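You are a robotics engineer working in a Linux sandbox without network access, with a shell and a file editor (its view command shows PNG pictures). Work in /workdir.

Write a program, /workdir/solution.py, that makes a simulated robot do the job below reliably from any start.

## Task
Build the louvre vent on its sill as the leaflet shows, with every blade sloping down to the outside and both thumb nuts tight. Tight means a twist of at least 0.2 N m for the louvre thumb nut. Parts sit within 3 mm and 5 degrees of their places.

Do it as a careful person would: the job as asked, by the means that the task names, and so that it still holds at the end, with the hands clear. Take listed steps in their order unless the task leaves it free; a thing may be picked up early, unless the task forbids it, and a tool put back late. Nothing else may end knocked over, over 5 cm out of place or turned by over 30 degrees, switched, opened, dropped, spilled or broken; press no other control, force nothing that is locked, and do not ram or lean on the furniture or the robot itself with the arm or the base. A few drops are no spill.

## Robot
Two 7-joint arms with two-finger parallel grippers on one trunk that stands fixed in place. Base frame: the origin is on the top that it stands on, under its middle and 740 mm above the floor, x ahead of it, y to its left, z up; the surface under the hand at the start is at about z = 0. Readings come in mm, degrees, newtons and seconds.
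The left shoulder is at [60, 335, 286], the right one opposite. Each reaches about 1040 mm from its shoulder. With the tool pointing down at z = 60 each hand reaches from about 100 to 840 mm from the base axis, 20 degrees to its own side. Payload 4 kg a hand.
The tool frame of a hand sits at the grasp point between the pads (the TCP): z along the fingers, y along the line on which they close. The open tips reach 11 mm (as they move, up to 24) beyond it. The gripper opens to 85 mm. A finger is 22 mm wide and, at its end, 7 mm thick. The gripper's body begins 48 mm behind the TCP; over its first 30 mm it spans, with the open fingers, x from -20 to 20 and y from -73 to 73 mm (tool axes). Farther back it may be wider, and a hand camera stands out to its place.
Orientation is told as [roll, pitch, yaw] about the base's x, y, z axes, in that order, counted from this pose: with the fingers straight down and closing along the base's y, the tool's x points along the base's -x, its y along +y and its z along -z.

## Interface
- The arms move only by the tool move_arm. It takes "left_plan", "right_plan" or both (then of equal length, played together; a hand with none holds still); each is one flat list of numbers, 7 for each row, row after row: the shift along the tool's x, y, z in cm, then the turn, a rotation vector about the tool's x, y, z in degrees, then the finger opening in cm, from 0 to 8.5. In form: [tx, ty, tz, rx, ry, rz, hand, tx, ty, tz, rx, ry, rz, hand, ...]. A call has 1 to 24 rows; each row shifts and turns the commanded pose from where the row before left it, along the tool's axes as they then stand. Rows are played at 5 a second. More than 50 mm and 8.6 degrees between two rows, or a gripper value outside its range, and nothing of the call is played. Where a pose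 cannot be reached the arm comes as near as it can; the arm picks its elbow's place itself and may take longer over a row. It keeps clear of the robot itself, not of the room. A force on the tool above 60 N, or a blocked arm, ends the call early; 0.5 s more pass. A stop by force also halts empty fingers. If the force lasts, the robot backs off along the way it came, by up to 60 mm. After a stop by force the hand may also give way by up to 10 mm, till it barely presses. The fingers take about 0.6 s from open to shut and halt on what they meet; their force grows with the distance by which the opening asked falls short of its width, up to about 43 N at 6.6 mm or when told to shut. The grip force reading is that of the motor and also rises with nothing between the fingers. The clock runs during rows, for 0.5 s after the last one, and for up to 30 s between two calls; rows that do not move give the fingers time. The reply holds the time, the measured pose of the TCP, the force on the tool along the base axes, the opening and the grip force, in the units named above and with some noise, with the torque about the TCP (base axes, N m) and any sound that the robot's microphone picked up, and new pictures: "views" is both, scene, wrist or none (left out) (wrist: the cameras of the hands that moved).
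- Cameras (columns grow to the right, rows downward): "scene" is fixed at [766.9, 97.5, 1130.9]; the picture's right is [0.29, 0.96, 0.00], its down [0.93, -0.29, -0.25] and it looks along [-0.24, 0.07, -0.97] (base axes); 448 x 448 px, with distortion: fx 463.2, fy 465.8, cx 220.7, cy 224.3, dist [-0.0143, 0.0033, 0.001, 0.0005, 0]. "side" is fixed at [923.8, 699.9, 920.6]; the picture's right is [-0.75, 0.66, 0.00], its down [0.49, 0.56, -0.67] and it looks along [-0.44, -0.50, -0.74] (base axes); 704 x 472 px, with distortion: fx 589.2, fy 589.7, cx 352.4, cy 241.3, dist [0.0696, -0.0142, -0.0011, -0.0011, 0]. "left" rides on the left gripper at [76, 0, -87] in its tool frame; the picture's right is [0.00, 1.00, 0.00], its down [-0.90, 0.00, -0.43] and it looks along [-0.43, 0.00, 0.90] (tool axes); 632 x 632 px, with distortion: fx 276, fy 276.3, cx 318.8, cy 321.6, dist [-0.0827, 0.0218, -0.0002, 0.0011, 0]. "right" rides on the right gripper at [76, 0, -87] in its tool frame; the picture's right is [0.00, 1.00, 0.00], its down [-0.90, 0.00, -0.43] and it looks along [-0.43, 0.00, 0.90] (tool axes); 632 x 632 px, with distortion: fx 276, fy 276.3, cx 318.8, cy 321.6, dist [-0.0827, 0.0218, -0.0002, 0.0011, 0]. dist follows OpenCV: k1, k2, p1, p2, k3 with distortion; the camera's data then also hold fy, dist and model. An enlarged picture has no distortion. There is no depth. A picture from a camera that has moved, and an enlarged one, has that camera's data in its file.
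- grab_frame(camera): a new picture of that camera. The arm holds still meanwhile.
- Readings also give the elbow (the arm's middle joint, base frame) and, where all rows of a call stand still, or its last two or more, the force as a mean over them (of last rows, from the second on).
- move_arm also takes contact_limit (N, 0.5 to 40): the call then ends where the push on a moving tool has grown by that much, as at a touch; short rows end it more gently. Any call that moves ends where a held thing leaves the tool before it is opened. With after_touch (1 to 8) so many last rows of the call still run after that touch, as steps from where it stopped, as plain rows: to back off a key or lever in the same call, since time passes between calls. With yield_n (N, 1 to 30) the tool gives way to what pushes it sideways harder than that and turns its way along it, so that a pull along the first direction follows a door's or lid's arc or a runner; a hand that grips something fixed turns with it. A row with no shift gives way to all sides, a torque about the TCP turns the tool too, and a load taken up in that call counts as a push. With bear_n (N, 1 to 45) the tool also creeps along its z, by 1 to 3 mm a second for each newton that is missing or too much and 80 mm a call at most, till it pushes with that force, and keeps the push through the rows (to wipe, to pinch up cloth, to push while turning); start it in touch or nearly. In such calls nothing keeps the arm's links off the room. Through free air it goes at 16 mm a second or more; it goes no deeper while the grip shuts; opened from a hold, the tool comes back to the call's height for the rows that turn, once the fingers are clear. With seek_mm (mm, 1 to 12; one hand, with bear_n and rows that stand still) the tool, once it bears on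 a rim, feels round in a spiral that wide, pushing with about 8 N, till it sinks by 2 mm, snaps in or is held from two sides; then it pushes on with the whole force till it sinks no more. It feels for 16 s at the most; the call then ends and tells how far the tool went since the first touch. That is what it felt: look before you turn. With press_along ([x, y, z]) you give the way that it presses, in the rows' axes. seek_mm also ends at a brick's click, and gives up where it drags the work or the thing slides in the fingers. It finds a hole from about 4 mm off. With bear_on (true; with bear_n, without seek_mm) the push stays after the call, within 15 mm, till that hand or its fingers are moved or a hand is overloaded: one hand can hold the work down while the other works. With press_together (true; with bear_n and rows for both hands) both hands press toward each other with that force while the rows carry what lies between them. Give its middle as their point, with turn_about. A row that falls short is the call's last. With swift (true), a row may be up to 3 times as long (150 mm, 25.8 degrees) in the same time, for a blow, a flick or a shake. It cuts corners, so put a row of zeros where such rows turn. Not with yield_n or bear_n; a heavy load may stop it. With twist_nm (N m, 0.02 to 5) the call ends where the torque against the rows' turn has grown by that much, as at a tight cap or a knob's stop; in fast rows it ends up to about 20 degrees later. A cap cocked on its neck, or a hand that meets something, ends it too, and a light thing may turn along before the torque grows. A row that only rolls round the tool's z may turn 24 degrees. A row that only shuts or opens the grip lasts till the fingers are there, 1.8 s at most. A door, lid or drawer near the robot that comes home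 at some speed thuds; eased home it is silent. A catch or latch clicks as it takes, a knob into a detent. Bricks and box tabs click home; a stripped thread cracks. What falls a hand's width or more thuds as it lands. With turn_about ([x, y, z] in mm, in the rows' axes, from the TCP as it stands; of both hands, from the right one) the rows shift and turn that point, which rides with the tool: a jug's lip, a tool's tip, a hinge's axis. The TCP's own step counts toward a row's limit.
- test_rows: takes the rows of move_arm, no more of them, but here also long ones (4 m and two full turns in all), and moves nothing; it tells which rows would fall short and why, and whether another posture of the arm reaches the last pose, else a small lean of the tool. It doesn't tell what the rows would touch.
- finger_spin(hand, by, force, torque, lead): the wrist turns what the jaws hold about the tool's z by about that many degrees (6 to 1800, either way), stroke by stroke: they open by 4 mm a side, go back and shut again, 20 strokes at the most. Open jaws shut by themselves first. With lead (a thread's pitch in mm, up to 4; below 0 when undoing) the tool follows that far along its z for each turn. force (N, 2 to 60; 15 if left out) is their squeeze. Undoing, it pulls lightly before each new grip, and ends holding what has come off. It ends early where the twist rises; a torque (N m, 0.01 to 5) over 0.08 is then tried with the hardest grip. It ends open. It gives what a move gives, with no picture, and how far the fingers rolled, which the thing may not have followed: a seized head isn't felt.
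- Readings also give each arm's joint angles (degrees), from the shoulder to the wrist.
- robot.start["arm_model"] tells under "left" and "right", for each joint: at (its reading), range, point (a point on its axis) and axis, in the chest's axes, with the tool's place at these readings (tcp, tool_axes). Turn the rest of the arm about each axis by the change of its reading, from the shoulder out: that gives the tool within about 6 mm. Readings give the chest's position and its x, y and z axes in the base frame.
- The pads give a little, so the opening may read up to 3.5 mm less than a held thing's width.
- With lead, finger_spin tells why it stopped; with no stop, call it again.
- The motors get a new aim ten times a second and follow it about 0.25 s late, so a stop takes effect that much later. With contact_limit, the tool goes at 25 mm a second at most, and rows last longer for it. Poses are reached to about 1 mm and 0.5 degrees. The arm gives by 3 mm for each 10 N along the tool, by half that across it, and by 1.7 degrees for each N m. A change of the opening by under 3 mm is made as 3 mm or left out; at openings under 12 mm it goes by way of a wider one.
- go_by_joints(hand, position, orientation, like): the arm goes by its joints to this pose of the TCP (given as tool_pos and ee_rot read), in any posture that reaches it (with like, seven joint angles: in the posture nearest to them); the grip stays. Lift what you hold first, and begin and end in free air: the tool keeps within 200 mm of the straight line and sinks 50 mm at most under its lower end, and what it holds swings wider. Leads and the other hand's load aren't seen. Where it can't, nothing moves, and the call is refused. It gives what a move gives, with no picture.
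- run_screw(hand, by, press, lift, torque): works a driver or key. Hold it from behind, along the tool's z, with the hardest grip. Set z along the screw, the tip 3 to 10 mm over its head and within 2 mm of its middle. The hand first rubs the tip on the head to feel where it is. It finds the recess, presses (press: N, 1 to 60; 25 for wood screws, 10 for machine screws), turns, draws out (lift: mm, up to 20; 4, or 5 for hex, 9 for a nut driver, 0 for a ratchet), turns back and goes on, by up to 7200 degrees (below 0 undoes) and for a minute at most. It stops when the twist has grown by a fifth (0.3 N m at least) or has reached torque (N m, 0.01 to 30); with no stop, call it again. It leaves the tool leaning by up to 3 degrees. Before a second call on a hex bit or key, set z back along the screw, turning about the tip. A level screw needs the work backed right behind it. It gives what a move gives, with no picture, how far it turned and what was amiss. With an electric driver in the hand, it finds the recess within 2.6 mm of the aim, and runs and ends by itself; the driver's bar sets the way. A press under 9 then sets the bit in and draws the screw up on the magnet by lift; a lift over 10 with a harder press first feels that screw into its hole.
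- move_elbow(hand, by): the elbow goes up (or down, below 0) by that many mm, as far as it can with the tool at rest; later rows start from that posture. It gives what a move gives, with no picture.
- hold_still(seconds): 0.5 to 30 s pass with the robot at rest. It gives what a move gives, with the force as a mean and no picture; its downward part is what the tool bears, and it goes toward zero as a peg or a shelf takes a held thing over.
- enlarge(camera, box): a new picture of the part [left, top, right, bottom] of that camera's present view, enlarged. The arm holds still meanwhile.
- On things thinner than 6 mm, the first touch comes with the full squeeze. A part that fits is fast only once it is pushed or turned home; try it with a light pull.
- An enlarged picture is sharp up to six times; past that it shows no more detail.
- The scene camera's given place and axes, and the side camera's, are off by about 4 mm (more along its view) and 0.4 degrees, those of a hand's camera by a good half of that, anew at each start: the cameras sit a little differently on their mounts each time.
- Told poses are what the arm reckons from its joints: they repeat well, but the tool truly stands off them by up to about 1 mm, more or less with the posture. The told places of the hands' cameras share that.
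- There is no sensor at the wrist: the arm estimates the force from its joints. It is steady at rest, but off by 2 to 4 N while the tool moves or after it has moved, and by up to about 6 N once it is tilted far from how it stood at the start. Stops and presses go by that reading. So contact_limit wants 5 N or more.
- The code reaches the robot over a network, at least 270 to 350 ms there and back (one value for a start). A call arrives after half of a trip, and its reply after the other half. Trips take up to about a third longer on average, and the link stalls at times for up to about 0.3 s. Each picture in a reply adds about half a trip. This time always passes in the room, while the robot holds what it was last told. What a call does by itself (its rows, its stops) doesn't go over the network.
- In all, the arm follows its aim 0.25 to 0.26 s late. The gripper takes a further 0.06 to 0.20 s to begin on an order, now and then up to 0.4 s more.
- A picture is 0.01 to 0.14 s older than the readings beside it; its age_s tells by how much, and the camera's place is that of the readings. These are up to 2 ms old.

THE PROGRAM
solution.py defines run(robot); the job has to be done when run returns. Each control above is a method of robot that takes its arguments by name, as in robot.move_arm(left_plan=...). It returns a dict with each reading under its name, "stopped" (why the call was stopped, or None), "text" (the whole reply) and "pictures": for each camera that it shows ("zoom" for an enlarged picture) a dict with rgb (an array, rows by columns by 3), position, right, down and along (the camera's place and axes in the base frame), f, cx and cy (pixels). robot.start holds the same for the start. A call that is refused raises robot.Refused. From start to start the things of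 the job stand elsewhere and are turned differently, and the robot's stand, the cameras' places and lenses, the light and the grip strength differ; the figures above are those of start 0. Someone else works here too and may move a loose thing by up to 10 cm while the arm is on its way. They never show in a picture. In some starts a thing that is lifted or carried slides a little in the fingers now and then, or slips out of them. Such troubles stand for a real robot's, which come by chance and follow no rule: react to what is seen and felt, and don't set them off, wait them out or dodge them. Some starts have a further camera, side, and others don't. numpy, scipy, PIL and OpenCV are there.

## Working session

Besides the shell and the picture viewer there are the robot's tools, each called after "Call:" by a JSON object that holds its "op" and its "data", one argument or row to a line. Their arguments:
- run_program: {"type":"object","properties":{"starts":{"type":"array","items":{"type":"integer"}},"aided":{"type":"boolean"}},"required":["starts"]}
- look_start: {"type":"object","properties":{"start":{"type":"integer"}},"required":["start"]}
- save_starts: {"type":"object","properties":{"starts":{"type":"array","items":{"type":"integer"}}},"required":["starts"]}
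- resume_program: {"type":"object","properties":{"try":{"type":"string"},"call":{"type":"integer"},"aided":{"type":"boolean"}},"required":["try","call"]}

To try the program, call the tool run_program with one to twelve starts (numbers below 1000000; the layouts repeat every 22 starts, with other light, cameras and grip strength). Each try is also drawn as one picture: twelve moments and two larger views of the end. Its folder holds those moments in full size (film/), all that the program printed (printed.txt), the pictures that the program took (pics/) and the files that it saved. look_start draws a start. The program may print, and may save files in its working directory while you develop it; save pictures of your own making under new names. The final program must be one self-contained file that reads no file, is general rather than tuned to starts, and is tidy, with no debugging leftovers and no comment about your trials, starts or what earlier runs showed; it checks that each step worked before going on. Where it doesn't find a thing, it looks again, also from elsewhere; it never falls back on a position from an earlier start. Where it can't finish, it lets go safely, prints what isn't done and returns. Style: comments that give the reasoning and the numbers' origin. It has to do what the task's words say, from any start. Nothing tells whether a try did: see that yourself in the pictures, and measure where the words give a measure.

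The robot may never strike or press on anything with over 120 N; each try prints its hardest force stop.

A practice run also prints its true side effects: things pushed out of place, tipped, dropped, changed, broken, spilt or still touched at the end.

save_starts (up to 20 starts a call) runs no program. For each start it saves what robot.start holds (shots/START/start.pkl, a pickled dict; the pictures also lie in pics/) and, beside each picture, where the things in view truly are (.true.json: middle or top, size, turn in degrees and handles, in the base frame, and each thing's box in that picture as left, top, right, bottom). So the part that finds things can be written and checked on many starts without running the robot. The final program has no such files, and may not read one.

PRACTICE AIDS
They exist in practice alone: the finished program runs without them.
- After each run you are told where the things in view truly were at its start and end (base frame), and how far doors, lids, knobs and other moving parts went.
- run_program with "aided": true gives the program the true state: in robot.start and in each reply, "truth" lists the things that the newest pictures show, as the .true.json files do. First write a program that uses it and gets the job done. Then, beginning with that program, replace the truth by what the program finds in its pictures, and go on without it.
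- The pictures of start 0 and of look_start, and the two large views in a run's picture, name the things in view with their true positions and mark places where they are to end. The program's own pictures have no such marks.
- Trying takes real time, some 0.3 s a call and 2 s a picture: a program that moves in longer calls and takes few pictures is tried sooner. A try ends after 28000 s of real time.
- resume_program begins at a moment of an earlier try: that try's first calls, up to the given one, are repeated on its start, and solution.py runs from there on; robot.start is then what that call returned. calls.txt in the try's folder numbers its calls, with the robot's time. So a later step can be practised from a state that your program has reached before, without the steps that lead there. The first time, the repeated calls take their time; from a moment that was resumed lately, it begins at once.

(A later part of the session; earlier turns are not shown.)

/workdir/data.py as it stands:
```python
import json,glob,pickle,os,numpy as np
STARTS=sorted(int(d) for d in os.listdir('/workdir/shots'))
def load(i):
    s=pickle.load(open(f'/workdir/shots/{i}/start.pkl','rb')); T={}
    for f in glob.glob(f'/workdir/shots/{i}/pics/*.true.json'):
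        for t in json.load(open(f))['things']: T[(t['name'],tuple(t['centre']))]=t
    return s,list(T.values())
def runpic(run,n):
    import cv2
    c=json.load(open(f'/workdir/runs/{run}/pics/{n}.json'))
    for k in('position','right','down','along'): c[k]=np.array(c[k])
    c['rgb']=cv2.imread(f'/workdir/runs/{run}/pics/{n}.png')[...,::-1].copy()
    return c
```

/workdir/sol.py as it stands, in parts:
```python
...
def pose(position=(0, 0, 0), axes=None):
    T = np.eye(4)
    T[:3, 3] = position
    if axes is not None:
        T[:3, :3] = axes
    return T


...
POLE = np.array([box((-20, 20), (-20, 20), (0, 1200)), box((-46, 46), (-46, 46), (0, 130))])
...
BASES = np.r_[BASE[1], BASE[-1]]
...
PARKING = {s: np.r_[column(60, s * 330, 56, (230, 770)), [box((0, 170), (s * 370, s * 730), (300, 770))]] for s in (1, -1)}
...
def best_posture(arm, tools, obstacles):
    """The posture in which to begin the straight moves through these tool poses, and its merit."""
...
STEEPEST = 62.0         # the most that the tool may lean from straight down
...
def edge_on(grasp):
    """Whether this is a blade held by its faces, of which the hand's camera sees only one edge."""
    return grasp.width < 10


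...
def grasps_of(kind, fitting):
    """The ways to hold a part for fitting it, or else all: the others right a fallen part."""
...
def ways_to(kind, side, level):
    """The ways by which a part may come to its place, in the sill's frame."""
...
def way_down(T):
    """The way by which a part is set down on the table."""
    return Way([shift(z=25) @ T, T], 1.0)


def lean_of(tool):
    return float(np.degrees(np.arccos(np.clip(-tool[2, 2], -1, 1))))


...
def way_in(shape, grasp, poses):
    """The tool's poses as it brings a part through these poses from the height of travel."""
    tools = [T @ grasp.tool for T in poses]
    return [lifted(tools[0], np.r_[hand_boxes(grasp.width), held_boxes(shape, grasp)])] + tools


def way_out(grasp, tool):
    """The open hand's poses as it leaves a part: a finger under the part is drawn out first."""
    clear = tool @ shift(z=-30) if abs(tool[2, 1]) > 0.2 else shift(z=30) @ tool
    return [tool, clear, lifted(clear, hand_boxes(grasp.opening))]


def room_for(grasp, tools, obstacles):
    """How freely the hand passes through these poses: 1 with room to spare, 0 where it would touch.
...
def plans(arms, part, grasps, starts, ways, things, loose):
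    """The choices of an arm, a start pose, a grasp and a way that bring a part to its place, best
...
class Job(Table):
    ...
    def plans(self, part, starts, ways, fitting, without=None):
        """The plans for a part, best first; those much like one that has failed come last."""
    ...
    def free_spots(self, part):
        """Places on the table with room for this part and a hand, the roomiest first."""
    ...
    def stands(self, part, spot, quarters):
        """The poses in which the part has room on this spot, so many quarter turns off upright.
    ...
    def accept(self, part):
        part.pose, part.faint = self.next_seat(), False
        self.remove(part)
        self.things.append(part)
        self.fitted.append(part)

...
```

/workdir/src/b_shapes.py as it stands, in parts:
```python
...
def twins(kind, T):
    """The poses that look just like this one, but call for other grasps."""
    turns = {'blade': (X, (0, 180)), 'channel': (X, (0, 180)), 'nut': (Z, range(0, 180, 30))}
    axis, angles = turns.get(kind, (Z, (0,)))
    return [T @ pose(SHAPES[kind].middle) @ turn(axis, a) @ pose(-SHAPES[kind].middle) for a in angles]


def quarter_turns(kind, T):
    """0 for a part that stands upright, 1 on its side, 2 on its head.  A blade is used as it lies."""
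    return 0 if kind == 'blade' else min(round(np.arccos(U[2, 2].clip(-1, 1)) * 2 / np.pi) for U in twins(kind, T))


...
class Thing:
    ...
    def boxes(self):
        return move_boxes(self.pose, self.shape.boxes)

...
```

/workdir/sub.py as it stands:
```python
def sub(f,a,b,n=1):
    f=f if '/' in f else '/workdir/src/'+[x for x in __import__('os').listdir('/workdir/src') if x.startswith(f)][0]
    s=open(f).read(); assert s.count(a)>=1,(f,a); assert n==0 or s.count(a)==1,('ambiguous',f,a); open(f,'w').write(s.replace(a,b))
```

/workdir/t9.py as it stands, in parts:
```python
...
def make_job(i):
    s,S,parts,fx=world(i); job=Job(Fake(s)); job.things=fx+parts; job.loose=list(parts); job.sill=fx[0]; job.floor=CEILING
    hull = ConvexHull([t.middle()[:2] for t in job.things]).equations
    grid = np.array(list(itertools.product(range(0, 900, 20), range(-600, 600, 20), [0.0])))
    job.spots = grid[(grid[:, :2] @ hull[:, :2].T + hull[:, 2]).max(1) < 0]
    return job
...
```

```bash
cd /workdir && cat src/d_arm.py; cat t22.py t9.py mk.py
```

```text
# ----------------------------------------------------------------------------------------- arms

CEILING = 205.0     # nothing on the table but the leaflet stands higher than the studs
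CAMERA = pose((76, 0, -87), np.array([Y, unit((-0.902, 0, -0.432)), unit((-0.432, 0, 0.902))]).T)
# The pole in the robot's middle with its clamp, and the arms' bases (measured in pictures).
POLE = np.array([box((-20, 20), (-20, 20), (0, 1200)), box((-46, 46), (-46, 46), (0, 130))])
BASE = {s: column(60, s * 330, 46, (0, 300)) for s in (1, -1)}
BASES = np.r_[BASE[1], BASE[-1]]
# The arm that is not at work waits out to its own side, well above the table.
PARKED = {s: pose((117, s * 655, 380), turn(Z, 180)[:3, :3] @ DOWN) for s in (1, -1)}
PARKING = {s: np.r_[column(60, s * 330, 56, (230, 770)), [box((0, 170), (s * 370, s * 730), (300, 770))]] for s in (1, -1)}


def tip_reach(gap):
    """How far the finger tips stand beyond the TCP: they swing on links 57 mm long."""
    return np.sqrt(57.15 ** 2 - (gap / 2 - 5.4) ** 2) - 32.6


@functools.cache
def hand_boxes(gap):
    """The gripper in its tool frame, measured in pictures of it from the side.  The first two
    boxes are the pads; the first seven are what its own camera sees."""
    tip, half = tip_reach(gap), gap / 2
    return np.array([box((-11, 11), (s * half, s * (half + 12)), (tip - 40, tip)) for s in (-1, 1)] + [
        box((-15, 15), (s * half, s * (half + 32)), (tip - 62, tip - 40)) for s in (-1, 1)] + [
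        box((-19, 19), (s * max(half - 10, 0), s * (half + 42)), (-52, min(tip - 60, -39))) for s in (-1, 1)] + [
        box((-19, 19), (-63 - gap / 8, 63 + gap / 8), (-103, -49)),     # palm and links
        box((-54, -30), (-18, 18), (-122, -85)),                        # the box opposite the camera
        box((-13, 13), (-14, 14), (-26, 0), CAMERA @ turn(Z, 90)),      # the camera
        box((-38, 72), (-12, 12), (-135, -100)),                        # its stalk
        box((35, 80), (-44, 44), (-168, -138))])                        # the housing above it


def hand_clearance(poses, boxes, obstacles, floor=0.0, most=40.0):
    """The least gap, up to most, between boxes that ride on the tool and the obstacles or the floor."""
    moved = move_boxes(poses, boxes)
    lowest = moved[..., 2] - (np.abs(moved[..., 12:15]) * moved[..., 3:6]).sum(-1)
    least = np.minimum(lowest.min(1) - floor, most)
    flat = moved.reshape(-1, 15)
    if len(obstacles):
        i, k = np.nonzero(point_gaps(flat[:, :3], obstacles) < most + np.linalg.norm(flat[:, 3:6], axis=1)[:, None])
        if len(i):
            np.minimum.at(least, i // len(boxes), box_gaps(flat[i], obstacles[k]))
    return least


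class Chain:
    """One arm's kinematics, from the model that the robot gives.  Works on rows of joint angles."""

    def __init__(self, model, chest):
        self.at = np.array(model['at'], float)
        self.low, self.high = np.array(model['range'], float).T
        self.point = carry(chest, model['point'])
        self.axis = unit(model['axis']) @ chest[:3, :3].T
        self.tool = chest @ pose(model['tcp'], Rotation.from_matrix(np.array(model['tool_axes']).T).as_matrix())
        # With all joints at zero the arm stands straight up; its axes are then along z, y, z, ...
        tool, points, axes = (a[0] for a in self.forward(np.zeros((1, 7))))
        self.sign = np.sign(axes[np.arange(7), [2, 1, 2, 1, 2, 1, 2]])
        self.upright = tool[:3, :3].round()
        self.shoulder = np.r_[points[0, :2], points[1, 2]]
        self.upper, self.fore, self.hand = np.diff([points[1, 2], points[3, 2], points[5, 2], tool[2, 3]])

    def forward(self, q):
        """Tool poses, and each joint's point and axis."""
        n = len(q)
        turns = Rotation.from_rotvec(((q - self.at)[..., None] * self.axis).reshape(-1, 3), degrees=True)
        turns = turns.as_matrix().reshape(n, 7, 3, 3)
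        T = np.tile(np.eye(4), (n, 1, 1))
        points, axes = np.zeros((2, n, 7, 3))
        for j in range(7):
            points[:, j] = T[:, :3, :3] @ self.point[j] + T[:, :3, 3]
            axes[:, j] = T[:, :3, :3] @ self.axis[j]
            T[:, :3, :3] = T[:, :3, :3] @ turns[:, j]
            T[:, :3, 3] = points[:, j] - T[:, :3, :3] @ self.point[j]
        return T @ self.tool, points, axes

    def follow(self, q, goals, rounds=3):
        """Least joint motion from q to the goal poses, as the arm itself does it, and what is left over."""
        for k in range(rounds + 1):
            T, points, axes = self.forward(q)
            miss = np.c_[(goals[:, :3, 3] - T[:, :3, 3]) / 300,
                         Rotation.from_matrix(goals[:, :3, :3] @ T[:, :3, :3].swapaxes(1, 2)).as_rotvec()]
            if k == rounds:
                return q, 300 * np.linalg.norm(miss, axis=1)
            J = np.concatenate([np.cross(axes, T[:, None, :3, 3] - points) / 300, axes], 2)
            step = J @ np.linalg.solve(J.swapaxes(1, 2) @ J + 4e-4 * np.eye(6), miss[..., None])
            q = q + np.degrees(step[..., 0]).clip(-25, 25)

    def postures(self, goals, swivel):
        """Joint angles for the goal poses with the elbow swung out of the upright by swivel degrees."""
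        def about(axis, a):
            return Rotation.from_rotvec(a[:, None] * axis).as_matrix()

        wrist = goals[:, :3, 3] - self.hand * goals[:, :3, 2] - self.shoulder
        far = np.linalg.norm(wrist, axis=1).clip(150, self.upper + self.fore - 1)[:, None]
        line = unit(wrist)
        side = unit(np.cross(Z, line) + 1e-9)
        a = np.radians(swivel)[:, None]
        ahead = (self.upper ** 2 - self.fore ** 2 + far ** 2) / (2 * far)
        elbow = ahead * line + np.sqrt(np.maximum(self.upper ** 2 - ahead ** 2, 0)) * (
            np.cos(a) * np.cross(line, side) + np.sin(a) * side)
        back = np.where((elbow[:, :2] * wrist[:, :2]).sum(1) < 0, -1, 1)
        q1 = np.arctan2(back * elbow[:, 1], back * elbow[:, 0])
        q2 = back * np.arccos(unit(elbow)[:, 2])
        R = about(Z, q1) @ about(Y, q2)
        fore = (unit(far * line - elbow)[:, None] @ R)[:, 0]
        q3, q4 = np.arctan2(fore[:, 1], fore[:, 0]), np.arccos(fore[:, 2].clip(-1, 1))
        M = (R @ about(Z, q3) @ about(Y, q4)).swapaxes(1, 2) @ goals[:, :3, :3] @ self.upright.T
        bend = np.where(M[:, 0, 2] < -0.3 * np.abs(M[:, 1, 2]), -1, 1)
        q5, q7 = np.arctan2(bend * M[:, 1, 2], bend * M[:, 0, 2]), np.arctan2(bend * M[:, 2, 1], -bend * M[:, 2, 0])
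        q6 = bend * np.arccos(M[:, 2, 2].clip(-1, 1))
        return self.follow(np.degrees(np.c_[q1, q2, q3, q4, q5, q6, q7]) * self.sign, goals, 5)

    def spare(self, q):
        """Degrees left to the nearest joint limit; a nearly straight elbow counts as one."""
        return np.minimum(np.minimum(q - self.low, self.high - q).min(-1), (q[..., 3] - 12) / 2)

    def balls(self, q):
        """Tool poses, and the links as balls: middles (n, k, 3) and radii; upper arm first."""
        T, points, _ = self.forward(q)
        ends = (points[:, 1], points[:, 3], points[:, 5], T[:, :3, 3] - 128 * T[:, :3, 2])
        middles, radii = [], []
        for a, b, n, radius, joint in zip(ends, ends[1:], (7, 7, 7), (48, 44, 41), (60, 50, 44)):
            middles += [a + (b - a) * k / n for k in range(1, n + 1)]
            radii += [radius] * (n - 1) + [joint]
        return T, np.stack(middles, 1), np.array(radii, float)


class Arm:
    """One arm: where it is, where it was told to be, and its moves."""

    def __init__(self, robot, name):
        start = robot.start
        self.robot, self.name, self.side = robot, name, 1 if name == 'left' else -1
        self.chain = Chain(start['arm_model'][name], pose(start['chest position'], np.array(start['chest axes']).T))
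        self.lens = Picture(start['pictures'][name])
        self.fix = np.eye(4)    # from the camera's told pose to its true one
        self.bias = np.eye(4)   # from the sill's known place to where this arm saw it
        self.wood = None        # the table's colour in this camera
        self.offset = np.eye(4)         # from the tool's readings to where its camera's place puts it
        self.load = np.zeros((0, 15))   # what it holds, as boxes in the tool frame
        self.width = 0.0                # and how wide that is between the fingers
        self.back = []                  # the poses through which it gets back to the height of travel
        self.parked = False
        self.read(start)
        self.aim, self.opening = self.tool, 85.0

    def read(self, reply):
        def get(key):
            return np.array(reply[f'{self.name}_{key}'], float)

        axes = Rotation.from_euler('xyz', get('ee_rot'), degrees=True).as_matrix() @ DOWN
        self.tool = self.offset @ pose(get('tool_pos'), axes)
        self.q, self.force, self.moment = get('joint angles'), get('ft_force'), get('moment')
        self.gap = float(get('finger_gap'))
        return reply

    def grips(self, width):
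        # The pads give by up to 3.5 mm; on a thin blade they cannot give by half of it.
        return width - min(4.5, width / 2) < self.gap < width + 2

    def call(self, control, **arguments):
        """Works one of the robot's controls.  Gives why it was stopped, or None."""
        try:
            self.reply = self.read(getattr(self.robot, control)(**arguments))
        except self.robot.Refused as refusal:
            raise Refusal(f'{control} was refused: {refusal}') from None
        stopped = self.reply['stopped']
        if self.width and (self.gap < self.width and not self.grips(self.width) or 'left the tool' in str(stopped)):
            self.aim = self.tool
            raise Slipped(f'it slipped out of the {self.name} hand')
        return stopped

    def let_go(self, opening):
        self.load, self.width = self.load[:0], 0.0
        self.move(opening=opening, rest=1)

    def picture(self, around=None):
        """A new picture from the hand's camera; with around, an enlargement that takes in these points."""
        if around is None:
            reply = self.robot.grab_frame(camera=self.name)
        else:
            uv = self.lens.project(around, self.tool @ CAMERA).clip(0, self.lens.size)
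            half = np.clip(np.ptp(uv, axis=0).max() / 2 + 12, 53, self.lens.size.min() / 2)    # 53: six times
            middle = np.clip((uv.min(0) + uv.max(0)) / 2, half, self.lens.size - half)
            reply = self.robot.enlarge(camera=self.name, box=[int(v) for v in np.r_[middle - half, middle + half]])
        picture = Picture(reply['pictures'][self.name if around is None else 'zoom'], self.wood, self.fix)
        self.wood = picture.wood if self.wood is None else self.wood
        # The tool's readings and the camera's told place differ by about a millimetre that changes
        # slowly with the posture.  Things are placed by pictures, so the camera's word holds.
        change = pose(carry(picture.told, -CAMERA[:3, 3] @ CAMERA[:3, :3]) - self.tool[:3, 3])
        self.offset, self.tool, self.aim = change @ self.offset, change @ self.tool, change @ self.aim
        return picture

    def settle(self):
        """In free air, what the arm is off its aim by stays the same over a short way: so the next
        move is reckoned from where it truly is."""
        self.aim = self.tool

    def boxes(self):
        """The arm as an obstacle for the other one."""
        T, middles, radii = self.chain.balls(self.q[None])
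        links = [box(*(m[:, None] + [-r, r])) for m, r in zip(middles[0], radii + 10)]
        return np.r_[links, move_boxes(T[0], np.r_[hand_boxes(round(self.gap)), self.load])]

    def link_clearance(self, q, obstacles, floor=0.0):
        """Tool poses, and the least gap between the links and the obstacles, the floor, the arm's
        own base or the room behind the robot, of which nothing is known."""
        T, middles, radii = self.chain.balls(q)
        flat = middles.reshape(-1, 3)
        own, other = BASE[self.side], BASE[-self.side]
        gaps = point_gaps(flat, np.r_[obstacles, other]).min(1).reshape(len(q), -1) - radii
        gaps[:, 9:] = np.minimum(gaps, point_gaps(flat, own).min(1).reshape(len(q), -1) - radii)[:, 9:]
        gaps = np.minimum(gaps, np.minimum(middles[..., 2] - floor, middles[..., 0] + 330) - radii)
        folded = np.linalg.norm(middles[:, -1, None] - middles[:, :4], axis=-1).min(1) - 130
        return T, np.minimum(gaps.min(1), folded)

    def rows(self, goals, opening, step):
        rows, at = [], self.aim
        for goal in goals:
            n = int(max(1, np.ceil(distance(at, goal) / step), np.ceil(angle(at, goal) / min(8.0, step / 4))))
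            for a, b in itertools.pairwise([between(at, goal, k / n) for k in range(n + 1)]):
                rows.append(np.r_[apart(a, b) * [0.1, 0.1, 0.1, 1, 1, 1], opening / 10])
            at = goal
        return rows

    def move(self, *goals, opening=None, step=30.0, rest=0, **options):
        """Straight moves through the goal poses, then rest rows standing still.  Gives why the
        move was stopped, or None."""
        self.opening = self.opening if opening is None else opening
        rows = self.rows(goals, self.opening, step) + [np.r_[np.zeros(6), self.opening / 10]] * rest
        goal = goals[-1] if goals else self.aim
        for k in range(0, len(rows), 24):
            plan = [float(v) for v in np.concatenate(rows[k:k + 24])]
            stopped = self.call('move_arm', **{f'{self.name}_plan': plan}, **options)
            if stopped:
                self.aim = self.tool
                return stopped
        # An arm that falls short carries on from where it is, not from what it was told.
        short = distance(self.tool, goal) > 8 or angle(self.tool, goal) > 3
        self.aim = self.tool if short else goal
        return 'the arm fell short' if short else None

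    def go_by_joints(self, q):
        goal = self.chain.forward(q[None])[0][0]
        self.parked, self.back = False, []
        try:
            stopped = self.call('go_by_joints', hand=self.name, position=goal[:3, 3].tolist(), like=q.tolist(),
                                orientation=Rotation.from_matrix(goal[:3, :3] @ DOWN).as_euler('xyz', degrees=True).tolist())
        except Refusal:
            # The same way, in short straight steps.
            stopped = self.move(*self.chain.forward(np.linspace(self.q, q, int(np.abs(q - self.q).max() / 6) + 2))[0][1:])
        self.aim = self.tool
        if stopped or distance(self.tool, goal) > 10:
            raise Trouble(f'the {self.name} arm was stopped on its way: {stopped}')


def line_of(goals, step):
    """Poses along the straight moves through the goals, at most step apart."""
    lines = [(a, b, int(max(distance(a, b) / step, angle(a, b) / 8)) + 1) for a, b in itertools.pairwise(goals)]
    return np.array([between(a, b, k / n) for a, b, n in lines for k in range(n)] + [goals[-1]])


def posture_merit(arm, q, miss, obstacles):
    """1 with 20 degrees left at every joint and 30 mm round the links; 0 or less will not do."""
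    gap = arm.link_clearance(q, obstacles)[1]
    return np.min([(arm.chain.spare(q) - 4) / 16, (gap - 6) / 24, np.where(miss < 1, 1, -1)], 0).clip(None, 1)


def best_posture(arm, tools, obstacles):
    """The posture in which to begin the straight moves through these tool poses, and its merit."""
    swivel = np.array([0.0, -15, 15, -30, 30, -50, 50])
    first, miss = arm.chain.postures(np.tile(tools[0], (len(swivel), 1, 1)), swivel)
    q, merit = first, posture_merit(arm, first, miss, obstacles)
    for T in line_of(tools, 35)[1:]:
        if merit.max() <= 0:
            break
        was = q
        q, miss = arm.chain.follow(q, np.tile(T, (len(q), 1, 1)), 2)
        # Joints that have to swing far for a short step are near a singular posture.
        merit = np.min([merit, posture_merit(arm, q, miss, obstacles), (45 - np.abs(q - was).max(1)) / 30], 0)
    merit *= 1 - np.abs(swivel) / 400
    return first[merit.argmax()], merit.max()


def route(arm, goal, obstacles, random, floor=CEILING, margin=25.0):
    """Postures that lead to the goal posture through free air above the floor height."""
    boxes = np.r_[hand_boxes(round(arm.gap)), arm.load]
    tall = obstacles[[box_corners(b)[:, 2].max() > floor for b in obstacles]]
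    around = np.r_[tall, BASES]

    def gaps(q):
        T, links = arm.link_clearance(q, tall, floor)
        upright = np.where(T[:, 2, 2] < -0.3, 99, -99)   # what is held is not swung about
        return np.min([links, hand_clearance(T, boxes, around, floor), upright], 0)

    ends = np.array([arm.q, goal])
    at_ends = gaps(ends)

    def steps(a, b):
        return np.linspace(a, b, int(np.abs(b - a).max() / 3) + 2)

    def free(a, b):
        # Near an end that is itself close to something, the margin may be that small.
        q = steps(a, b)
        need = (at_ends - 1.5 + 0.5 * np.abs(q[:, None] - ends).max(2)).min(1)
        return (gaps(q) > np.minimum(need, margin)).all()

    def raised(q, by):
        T = arm.chain.forward(q[None])[0]
        return arm.chain.follow(q[None], shift(z=by) @ T)[0][0].clip(arm.chain.low + 3, arm.chain.high - 3)

    def tree_search():
        trees = [[(arm.q, None)], [(goal, None)]]
        for k in range(1500):
            target = raised(ends[0] + random.random() * (ends[1] - ends[0]), 80)
            target = (target + random.normal(0, 10 + k / 25, 7)).clip(arm.chain.low + 6, arm.chain.high - 6)
            linked = []
            for tree in trees:
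                near = int(np.argmin([np.linalg.norm((q - target)[:6]) for q, _ in tree]))
                for share in (1, 0.4, 0.15):
                    q = tree[near][0] + share * (target - tree[near][0])
                    if free(tree[near][0], q):
                        tree.append((q, near))
                        linked.append(share == 1)
                        break
            if linked == [True, True]:
                halves = [[], []]
                for tree, half in zip(trees, halves):
                    node = len(tree) - 1
                    while node is not None:
                        half.append(tree[node][0])
                        node = tree[node][1]
                return halves[0][::-1] + halves[1][1:]
        raise Trouble(f'no free way for the {arm.name} arm')

    simple = [[arm.q, goal]] + [[arm.q, raised(ends.mean(0), h), goal] for h in (50, 100, 170)]
    simple += [[arm.q, raised(arm.q, h), raised(goal, h), goal] for h in (50, 100, 170)]
    way = next((w for w in simple if all(free(a, b) for a, b in itertools.pairwise(w))), None) or tree_search()
    short = [way[0]]
    while len(way) > 1:
        k = next(k for k in range(len(way) - 1, 0, -1) if k == 1 or free(way[0], way[k]))
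        way = way[k:]
        short.append(way[0])

    def pieces(a, b):
        # go_by_joints takes only ways that keep within 200 mm of straight and sink 50 mm at most,
        # and it does not turn a joint the long way round.
        p = arm.chain.forward(np.linspace(a, b, 9))[0][:, :3, 3]
        bulge = np.linalg.norm(p - np.linspace(p[0], p[-1], 9), axis=1).max()
        if bulge < 140 and p[:, 2].min() > min(p[0, 2], p[-1, 2]) - 30 and np.abs(b - a).max() < 175:
            return [b]
        return pieces(a, (a + b) / 2) + pieces((a + b) / 2, b)

    return [q for a, b in itertools.pairwise(short) for q in pieces(a, b)]


# planner check: can a fallen part be righted?
from t9 import *
job=make_job(int(sys.argv[1])); job.slots=[t.pose for t in job.loose if t.kind=='blade']
for kind in ('nut','grey holder','channel','blade'):
    part=[t for t in job.loose if t.kind==kind][0]; home=part.pose
    step=next(s for s in STEPS if s[0]==kind); step=step[:2]+(1,) if kind=='blade' else step
    ways=[Way([job.sill.pose@T for T in w.poses],w.merit) for w in ways_to(*step)]
    spot=job.free_spots(part)[0]
    for k,rest in enumerate(resting(kind)):
        if k==0 and kind!='blade': continue
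        part.pose=pose(spot)@turn(Z,30)@rest; t0=time.time(); out=[]
        for n in range(3):
            if next(job.plans(part,[part.pose],ways,True),None): out.append('fit'); break
            pl=job.relay(part,ways)
            if not pl: out.append('NONE'); break
            out.append(f'{pl.merit:.2f}/w{pl.grasp.width}/{lean_of(pl.start@pl.grasp.tool):.0f},{lean_of(pl.way.poses[-1]@pl.grasp.tool):.0f}'); part.pose=pl.way.poses[-1]
        print(sys.argv[1],kind,k,out,round(time.time()-t0),flush=True)
    part.pose=home
import sys,time
from data import *; from sol import *
from t5 import Fake
np.set_printoptions(precision=0,suppress=True,linewidth=170)
fixed=pickle.load(open('fixed.pkl','rb'))
fixed[6]['sill']=shift(228,88)@turn(Z,45); fixed[7]['leaflet']=fixed[6]['leaflet']
def world(i):
    s,Tr=load(i); S=fixed[i]['sill']; parts=[]
    for t in Tr:
        c=t['centre']; T=shift(c[0],c[1])@turn(Z,t['yaw']); n=t['name']
        if 'holder' in n:
            side=np.sign(carry(inverse(S),c)[0]); parts.append(Thing('grey holder' if side>0 else 'black holder',T@shift(5.5*side)))
        elif 'blade' in n: parts.append(Thing('blade',T@shift(z=8)))
        elif 'channel' in n: parts.append(Thing('channel',T))
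        elif 'head' in n: parts.append(Thing('head',T))
        elif 'nut' in n: parts.append(Thing('nut',T))
    bl=[p for p in parts if p.kind=='blade']
    R=pose(np.mean([b.pose[:3,3] for b in bl],0)*[1,1,0],bl[0].pose[:3,:3])
    return s,S,parts,[Thing('sill',S),Thing('leaflet',fixed[i]['leaflet']),Thing('rack',R)]

def make_job(i):
    s,S,parts,fx=world(i); job=Job(Fake(s)); job.things=fx+parts; job.loose=list(parts); job.sill=fx[0]; job.floor=CEILING
    hull = ConvexHull([t.middle()[:2] for t in job.things]).equations
    grid = np.array(list(itertools.product(range(0, 900, 20), range(-600, 600, 20), [0.0])))
    job.spots = grid[(grid[:, :2] @ hull[:, :2].T + hull[:, 2]).max(1) < 0]
    return job
if __name__=='__main__':
  for i in map(int,sys.argv[1:]):
    job=make_job(i); out=[]; t0=time.time(); n=0
    while len(job.fitted)<16 and n<30:
        step=STEPS[len(job.fitted)]; n+=1
        ways=[Way([job.sill.pose@T for T in w.poses],w.merit) for w in ways_to(*step)]
        try: part,pl,f=job.choose(step[0],ways)
        except Trouble as e:
            out.append(step[0][:5]+':XXXX'); c=[t for t in job.loose if t.kind==step[0]]
            if not c: break
            job.accept(c[0]); continue
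        out.append(f'{"" if f else "RELAY-"}{part.kind[:3]}:{pl.arm.name[0]}{pl.merit:.2f}/{lean_of(pl.way.poses[-1]@pl.grasp.tool):.0f}')
        if f: job.accept(part)
        else: part.pose=pl.way.poses[-1]
    print(i,' '.join(out),round(time.time()-t0),flush=True)
# usage: mk.py [LAST] [state.pkl]  -> solution.py (development build)
import sys,glob,base64,pickle
s=''.join(open(f).read() for f in sorted(glob.glob('/workdir/src/*.py')))
open('/workdir/sol.py','w').write(s)
import os
s=s.replace('DROPS = 0','DROPS = '+os.environ.get('DROPS','0'))
if len(sys.argv)>1: s=s.replace('LAST = 99',f'LAST = {sys.argv[1]}')
if len(sys.argv)>2:
    b=open(sys.argv[2],'rb').read(); print('resume at call',pickle.loads(b)['n'])
    s=s.replace('STATE = None',f'STATE = {base64.b64encode(b)!r}')
open('/workdir/solution.py','w').write(s)
```

```bash
cd /workdir && cat sub.py && python3 - <<'EOF'
from sub import sub
sub('g_', '''        lying = quarter_turns(part.kind, part.pose)
        best = None
        for spot in [None] * (part.kind == 'blade') + self.free_spots(part):
            goals = ways if lying < 2 else [way_down(T) for T in self.stands(part, spot, 0)]
            onward = {}
            for plan in itertools.islice(self.plans(part, self.stands(part, spot, max(lying - 1, 0)), goals, lying < 2), 30):
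                for T in twins(part.kind, plan.start)[:2]:
                    onward.setdefault(T.round(3).tobytes(), way_down(T)._replace(merit=np.sqrt(plan.merit)))
            plan = next(self.plans(part, [part.pose], list(onward.values()), False), None)
            if plan and (not best or plan.merit > best.merit):
                best = plan
            if best and best.merit > 0.2:
                break
        return best
''', '''        lying = quarter_turns(part.kind, part.pose)
        best = None
        # Failing a quarter turn toward upright, it is moved as it lies to where there is room for that.
        for quarters in sorted({max(lying - 1, 0), lying}):
            for spot in [None] * (part.kind == 'blade') + self.free_spots(part):
                goals = [way_down(T) for T in self.stands(part, spot, quarters - 1)] if quarters else ways
                onward = {}
                for plan in itertools.islice(self.plans(part, self.stands(part, spot, quarters), goals, not quarters), 400):
                    for T in twins(part.kind, plan.start)[:2]:
                        onward.setdefault(T.round(3).tobytes(), way_down(T)._replace(merit=np.sqrt(plan.merit)))
                plan = next(self.plans(part, [part.pose], list(onward.values()), False), None)
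                if plan and (not best or plan.merit > best.merit):
                    best = plan
                if best and best.merit > 0.2:
                    return best
            if best and best.merit > 0.03:
                break
        return best
''')
EOF
python3 mk.py; sed -i 's/for n in range(3)/for n in range(5)/' t22.py; (python3 t22.py 1 > o1.txt 2>&1 &  python3 t22.py 12 > o2.txt 2>&1; wait); cat o1.txt o2.txt
```

```text
def sub(f,a,b,n=1):
    f=f if '/' in f else '/workdir/src/'+[x for x in __import__('os').listdir('/workdir/src') if x.startswith(f)][0]
    s=open(f).read(); assert s.count(a)>=1,(f,a); assert n==0 or s.count(a)==1,('ambiguous',f,a); open(f,'w').write(s.replace(a,b))
1 nut 1 ['0.28/w26.4/45,45', 'fit'] 5
1 nut 2 ['0.37/w26.4/0,0', '0.15/w26.4/60,30', '0.56/w26.4/45,45', 'fit'] 54
1 grey holder 1 ['0.24/w40/45,45', 'fit'] 1
1 grey holder 2 ['0.89/w40/0,0', '0.36/w40/40,50', 'fit'] 14
1 grey holder 3 ['0.36/w31/0,0', '0.27/w31/45,45', 'fit'] 15
1 grey holder 4 ['0.13/w31/45,45', 'fit'] 6
1 grey holder 5 ['0.22/w40/30,60', '0.34/w40/30,60', 'fit'] 25
1 channel 1 ['0.46/w45/30,60', 'fit'] 3
1 channel 2 ['0.46/w45/30,60', 'fit'] 3
1 channel 3 ['0.50/w32/30,60', 'fit'] 2
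1 blade 0 ['NONE'] 8
12 nut 1 ['0.07/w26.4/30,60', 'fit'] 18
12 nut 2 ['0.12/w26.4/60,30', '0.60/w26.4/45,45', 'fit'] 16
12 grey holder 1 ['0.17/w40/30,60', 'fit'] 6
12 grey holder 2 ['0.64/w40/0,0', '0.88/w40/0,0', '0.88/w40/0,0', '0.88/w40/0,0', '0.88/w40/0,0'] 61
12 grey holder 3 ['0.20/w31/0,0', '0.15/w31/60,30', 'fit'] 17
12 grey holder 4 ['0.21/w31/45,45', 'fit'] 1
12 grey holder 5 ['0.59/w40/15,15', '0.20/w31/45,45', '0.06/w31/45,45', 'fit'] 49
12 channel 1 ['0.63/w45/30,60', 'fit'] 2
12 channel 2 ['0.62/w45/30,60', 'fit'] 2
12 channel 3 ['0.50/w32/30,60', 'fit'] 2
12 blade 0 ['fit'] 0
```

```bash
cd /workdir && python3 - <<'EOF'
from sub import sub
sub('g_', '''                onward = {}
                for plan in itertools.islice(self.plans(part, self.stands(part, spot, quarters), goals, not quarters), 400):
                    for T in twins(part.kind, plan.start)[:2]:
                        onward.setdefault(T.round(3).tobytes(), way_down(T)._replace(merit=np.sqrt(plan.merit)))
                plan = next(self.plans(part, [part.pose], list(onward.values()), False), None)
''', '''                stands, onward = self.stands(part, spot, quarters), {}
                for plan in itertools.islice(self.plans(part, stands, goals, not quarters), 100):
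                    for T in twins(part.kind, plan.start)[:2]:
                        onward.setdefault(T.round(3).tobytes(), way_down(T)._replace(merit=np.sqrt(plan.merit)))
                # A quarter turn is a gain even where the next move is not yet in sight.
                for T in stands * (quarters < lying):
                    onward.setdefault(T.round(3).tobytes(), way_down(T)._replace(merit=0.3))
                plan = next(self.plans(part, [part.pose], list(onward.values()), False), None)
''')
EOF
python3 mk.py
cat > t23.py <<'EOF'
# why is an edge grasp of a blade (in)feasible at the seat?
from t9 import *
np.set_printoptions(precision=2)
for i in map(int,sys.argv[1:]):
  job=make_job(i)
  for level in range(4):
    for k in ('grey holder','black holder'):
        job.accept([t for t in job.loose if t.kind==k][0])
    part=[t for t in job.loose if t.kind=='blade'][0]
    obstacles=np.concatenate([POLE]+[t.boxes() for t in job.things if t is not part])
    out=[]
    for w in ways_to('blade',0,level):
        poses=[job.sill.pose@T for T in w.poses]
        best=(0,0,0)
        for g in grasps_of('blade',True):
            if edge_on(g) or lean_of(poses[-1]@g.tool)>STEEPEST: continue
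            tools=way_in(part.shape,g,poses); tools+=way_out(g,tools[-1])[1:]
            r=room_for(g,tools,np.r_[obstacles,BASES])
            p=max(best_posture(a,tools,np.r_[obstacles,PARKING[-a.side]])[1] for a in job.arms)
            best=max(best,(r*max(p,0),r,p))
        out.append('%.2f/%.2f'%best[1:])
    print(i,level,' '.join(out),flush=True)
    job.accept(part)
EOF
python3 t23.py 1 2 12 6 14
```

```text
1 0 0.00/0.00 0.00/1.00 0.00/0.00 0.00/1.00 0.00/0.00 0.00/0.00
1 1 0.00/0.00 0.95/1.00 0.00/0.00 0.53/1.00 0.00/0.00 0.00/0.00
1 2 0.00/0.00 1.00/1.00 0.00/0.00 1.00/1.00 0.00/0.00 0.00/0.00
1 3 0.00/0.00 1.00/1.00 0.00/0.00 1.00/1.00 0.00/0.00 0.00/0.00
2 0 0.00/0.00 0.00/1.00 0.00/0.00 0.00/1.00 0.00/0.00 0.00/0.00
2 1 0.00/0.00 0.88/1.00 0.00/0.00 0.59/1.00 0.00/0.00 0.00/0.00
2 2 0.00/0.00 1.00/1.00 0.00/0.00 1.00/1.00 0.00/0.00 0.00/0.00
2 3 0.00/0.00 1.00/1.00 0.00/0.00 1.00/1.00 0.00/0.00 0.00/0.00
12 0 0.00/0.00 0.00/0.13 0.00/0.00 0.00/0.00 0.00/0.00 0.00/0.00
12 1 0.00/0.00 1.00/0.13 0.00/0.00 0.84/-0.16 0.00/0.00 0.00/0.00
12 2 0.00/0.00 1.00/0.13 0.00/0.00 1.00/-0.16 0.00/0.00 0.00/0.00
12 3 0.00/0.00 1.00/0.13 0.00/0.00 1.00/-0.16 0.00/0.00 0.00/0.00
6 0 0.00/0.00 0.00/1.00 0.00/0.00 0.00/1.00 0.00/0.00 0.00/0.00
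6 1 0.00/0.00 1.00/1.00 0.00/0.00 0.83/1.00 0.00/0.00 0.00/0.00
6 2 0.00/0.00 1.00/1.00 0.00/0.00 1.00/1.00 0.00/0.00 0.00/0.00
6 3 0.00/0.00 1.00/1.00 0.00/0.00 1.00/1.00 0.00/0.00 0.00/0.00
14 0 0.00/0.00 0.00/1.00 0.00/0.00 0.00/1.00 0.00/0.00 0.00/0.00
14 1 0.00/0.00 1.00/1.00 0.00/0.00 0.53/1.00 0.00/0.00 0.00/0.00
14 2 0.00/0.00 1.00/1.00 0.00/0.00 1.00/1.00 0.00/0.00 0.00/0.00
14 3 0.00/0.00 1.00/1.00 0.00/0.00 1.00/1.00 0.00/0.00 0.00/0.00
```

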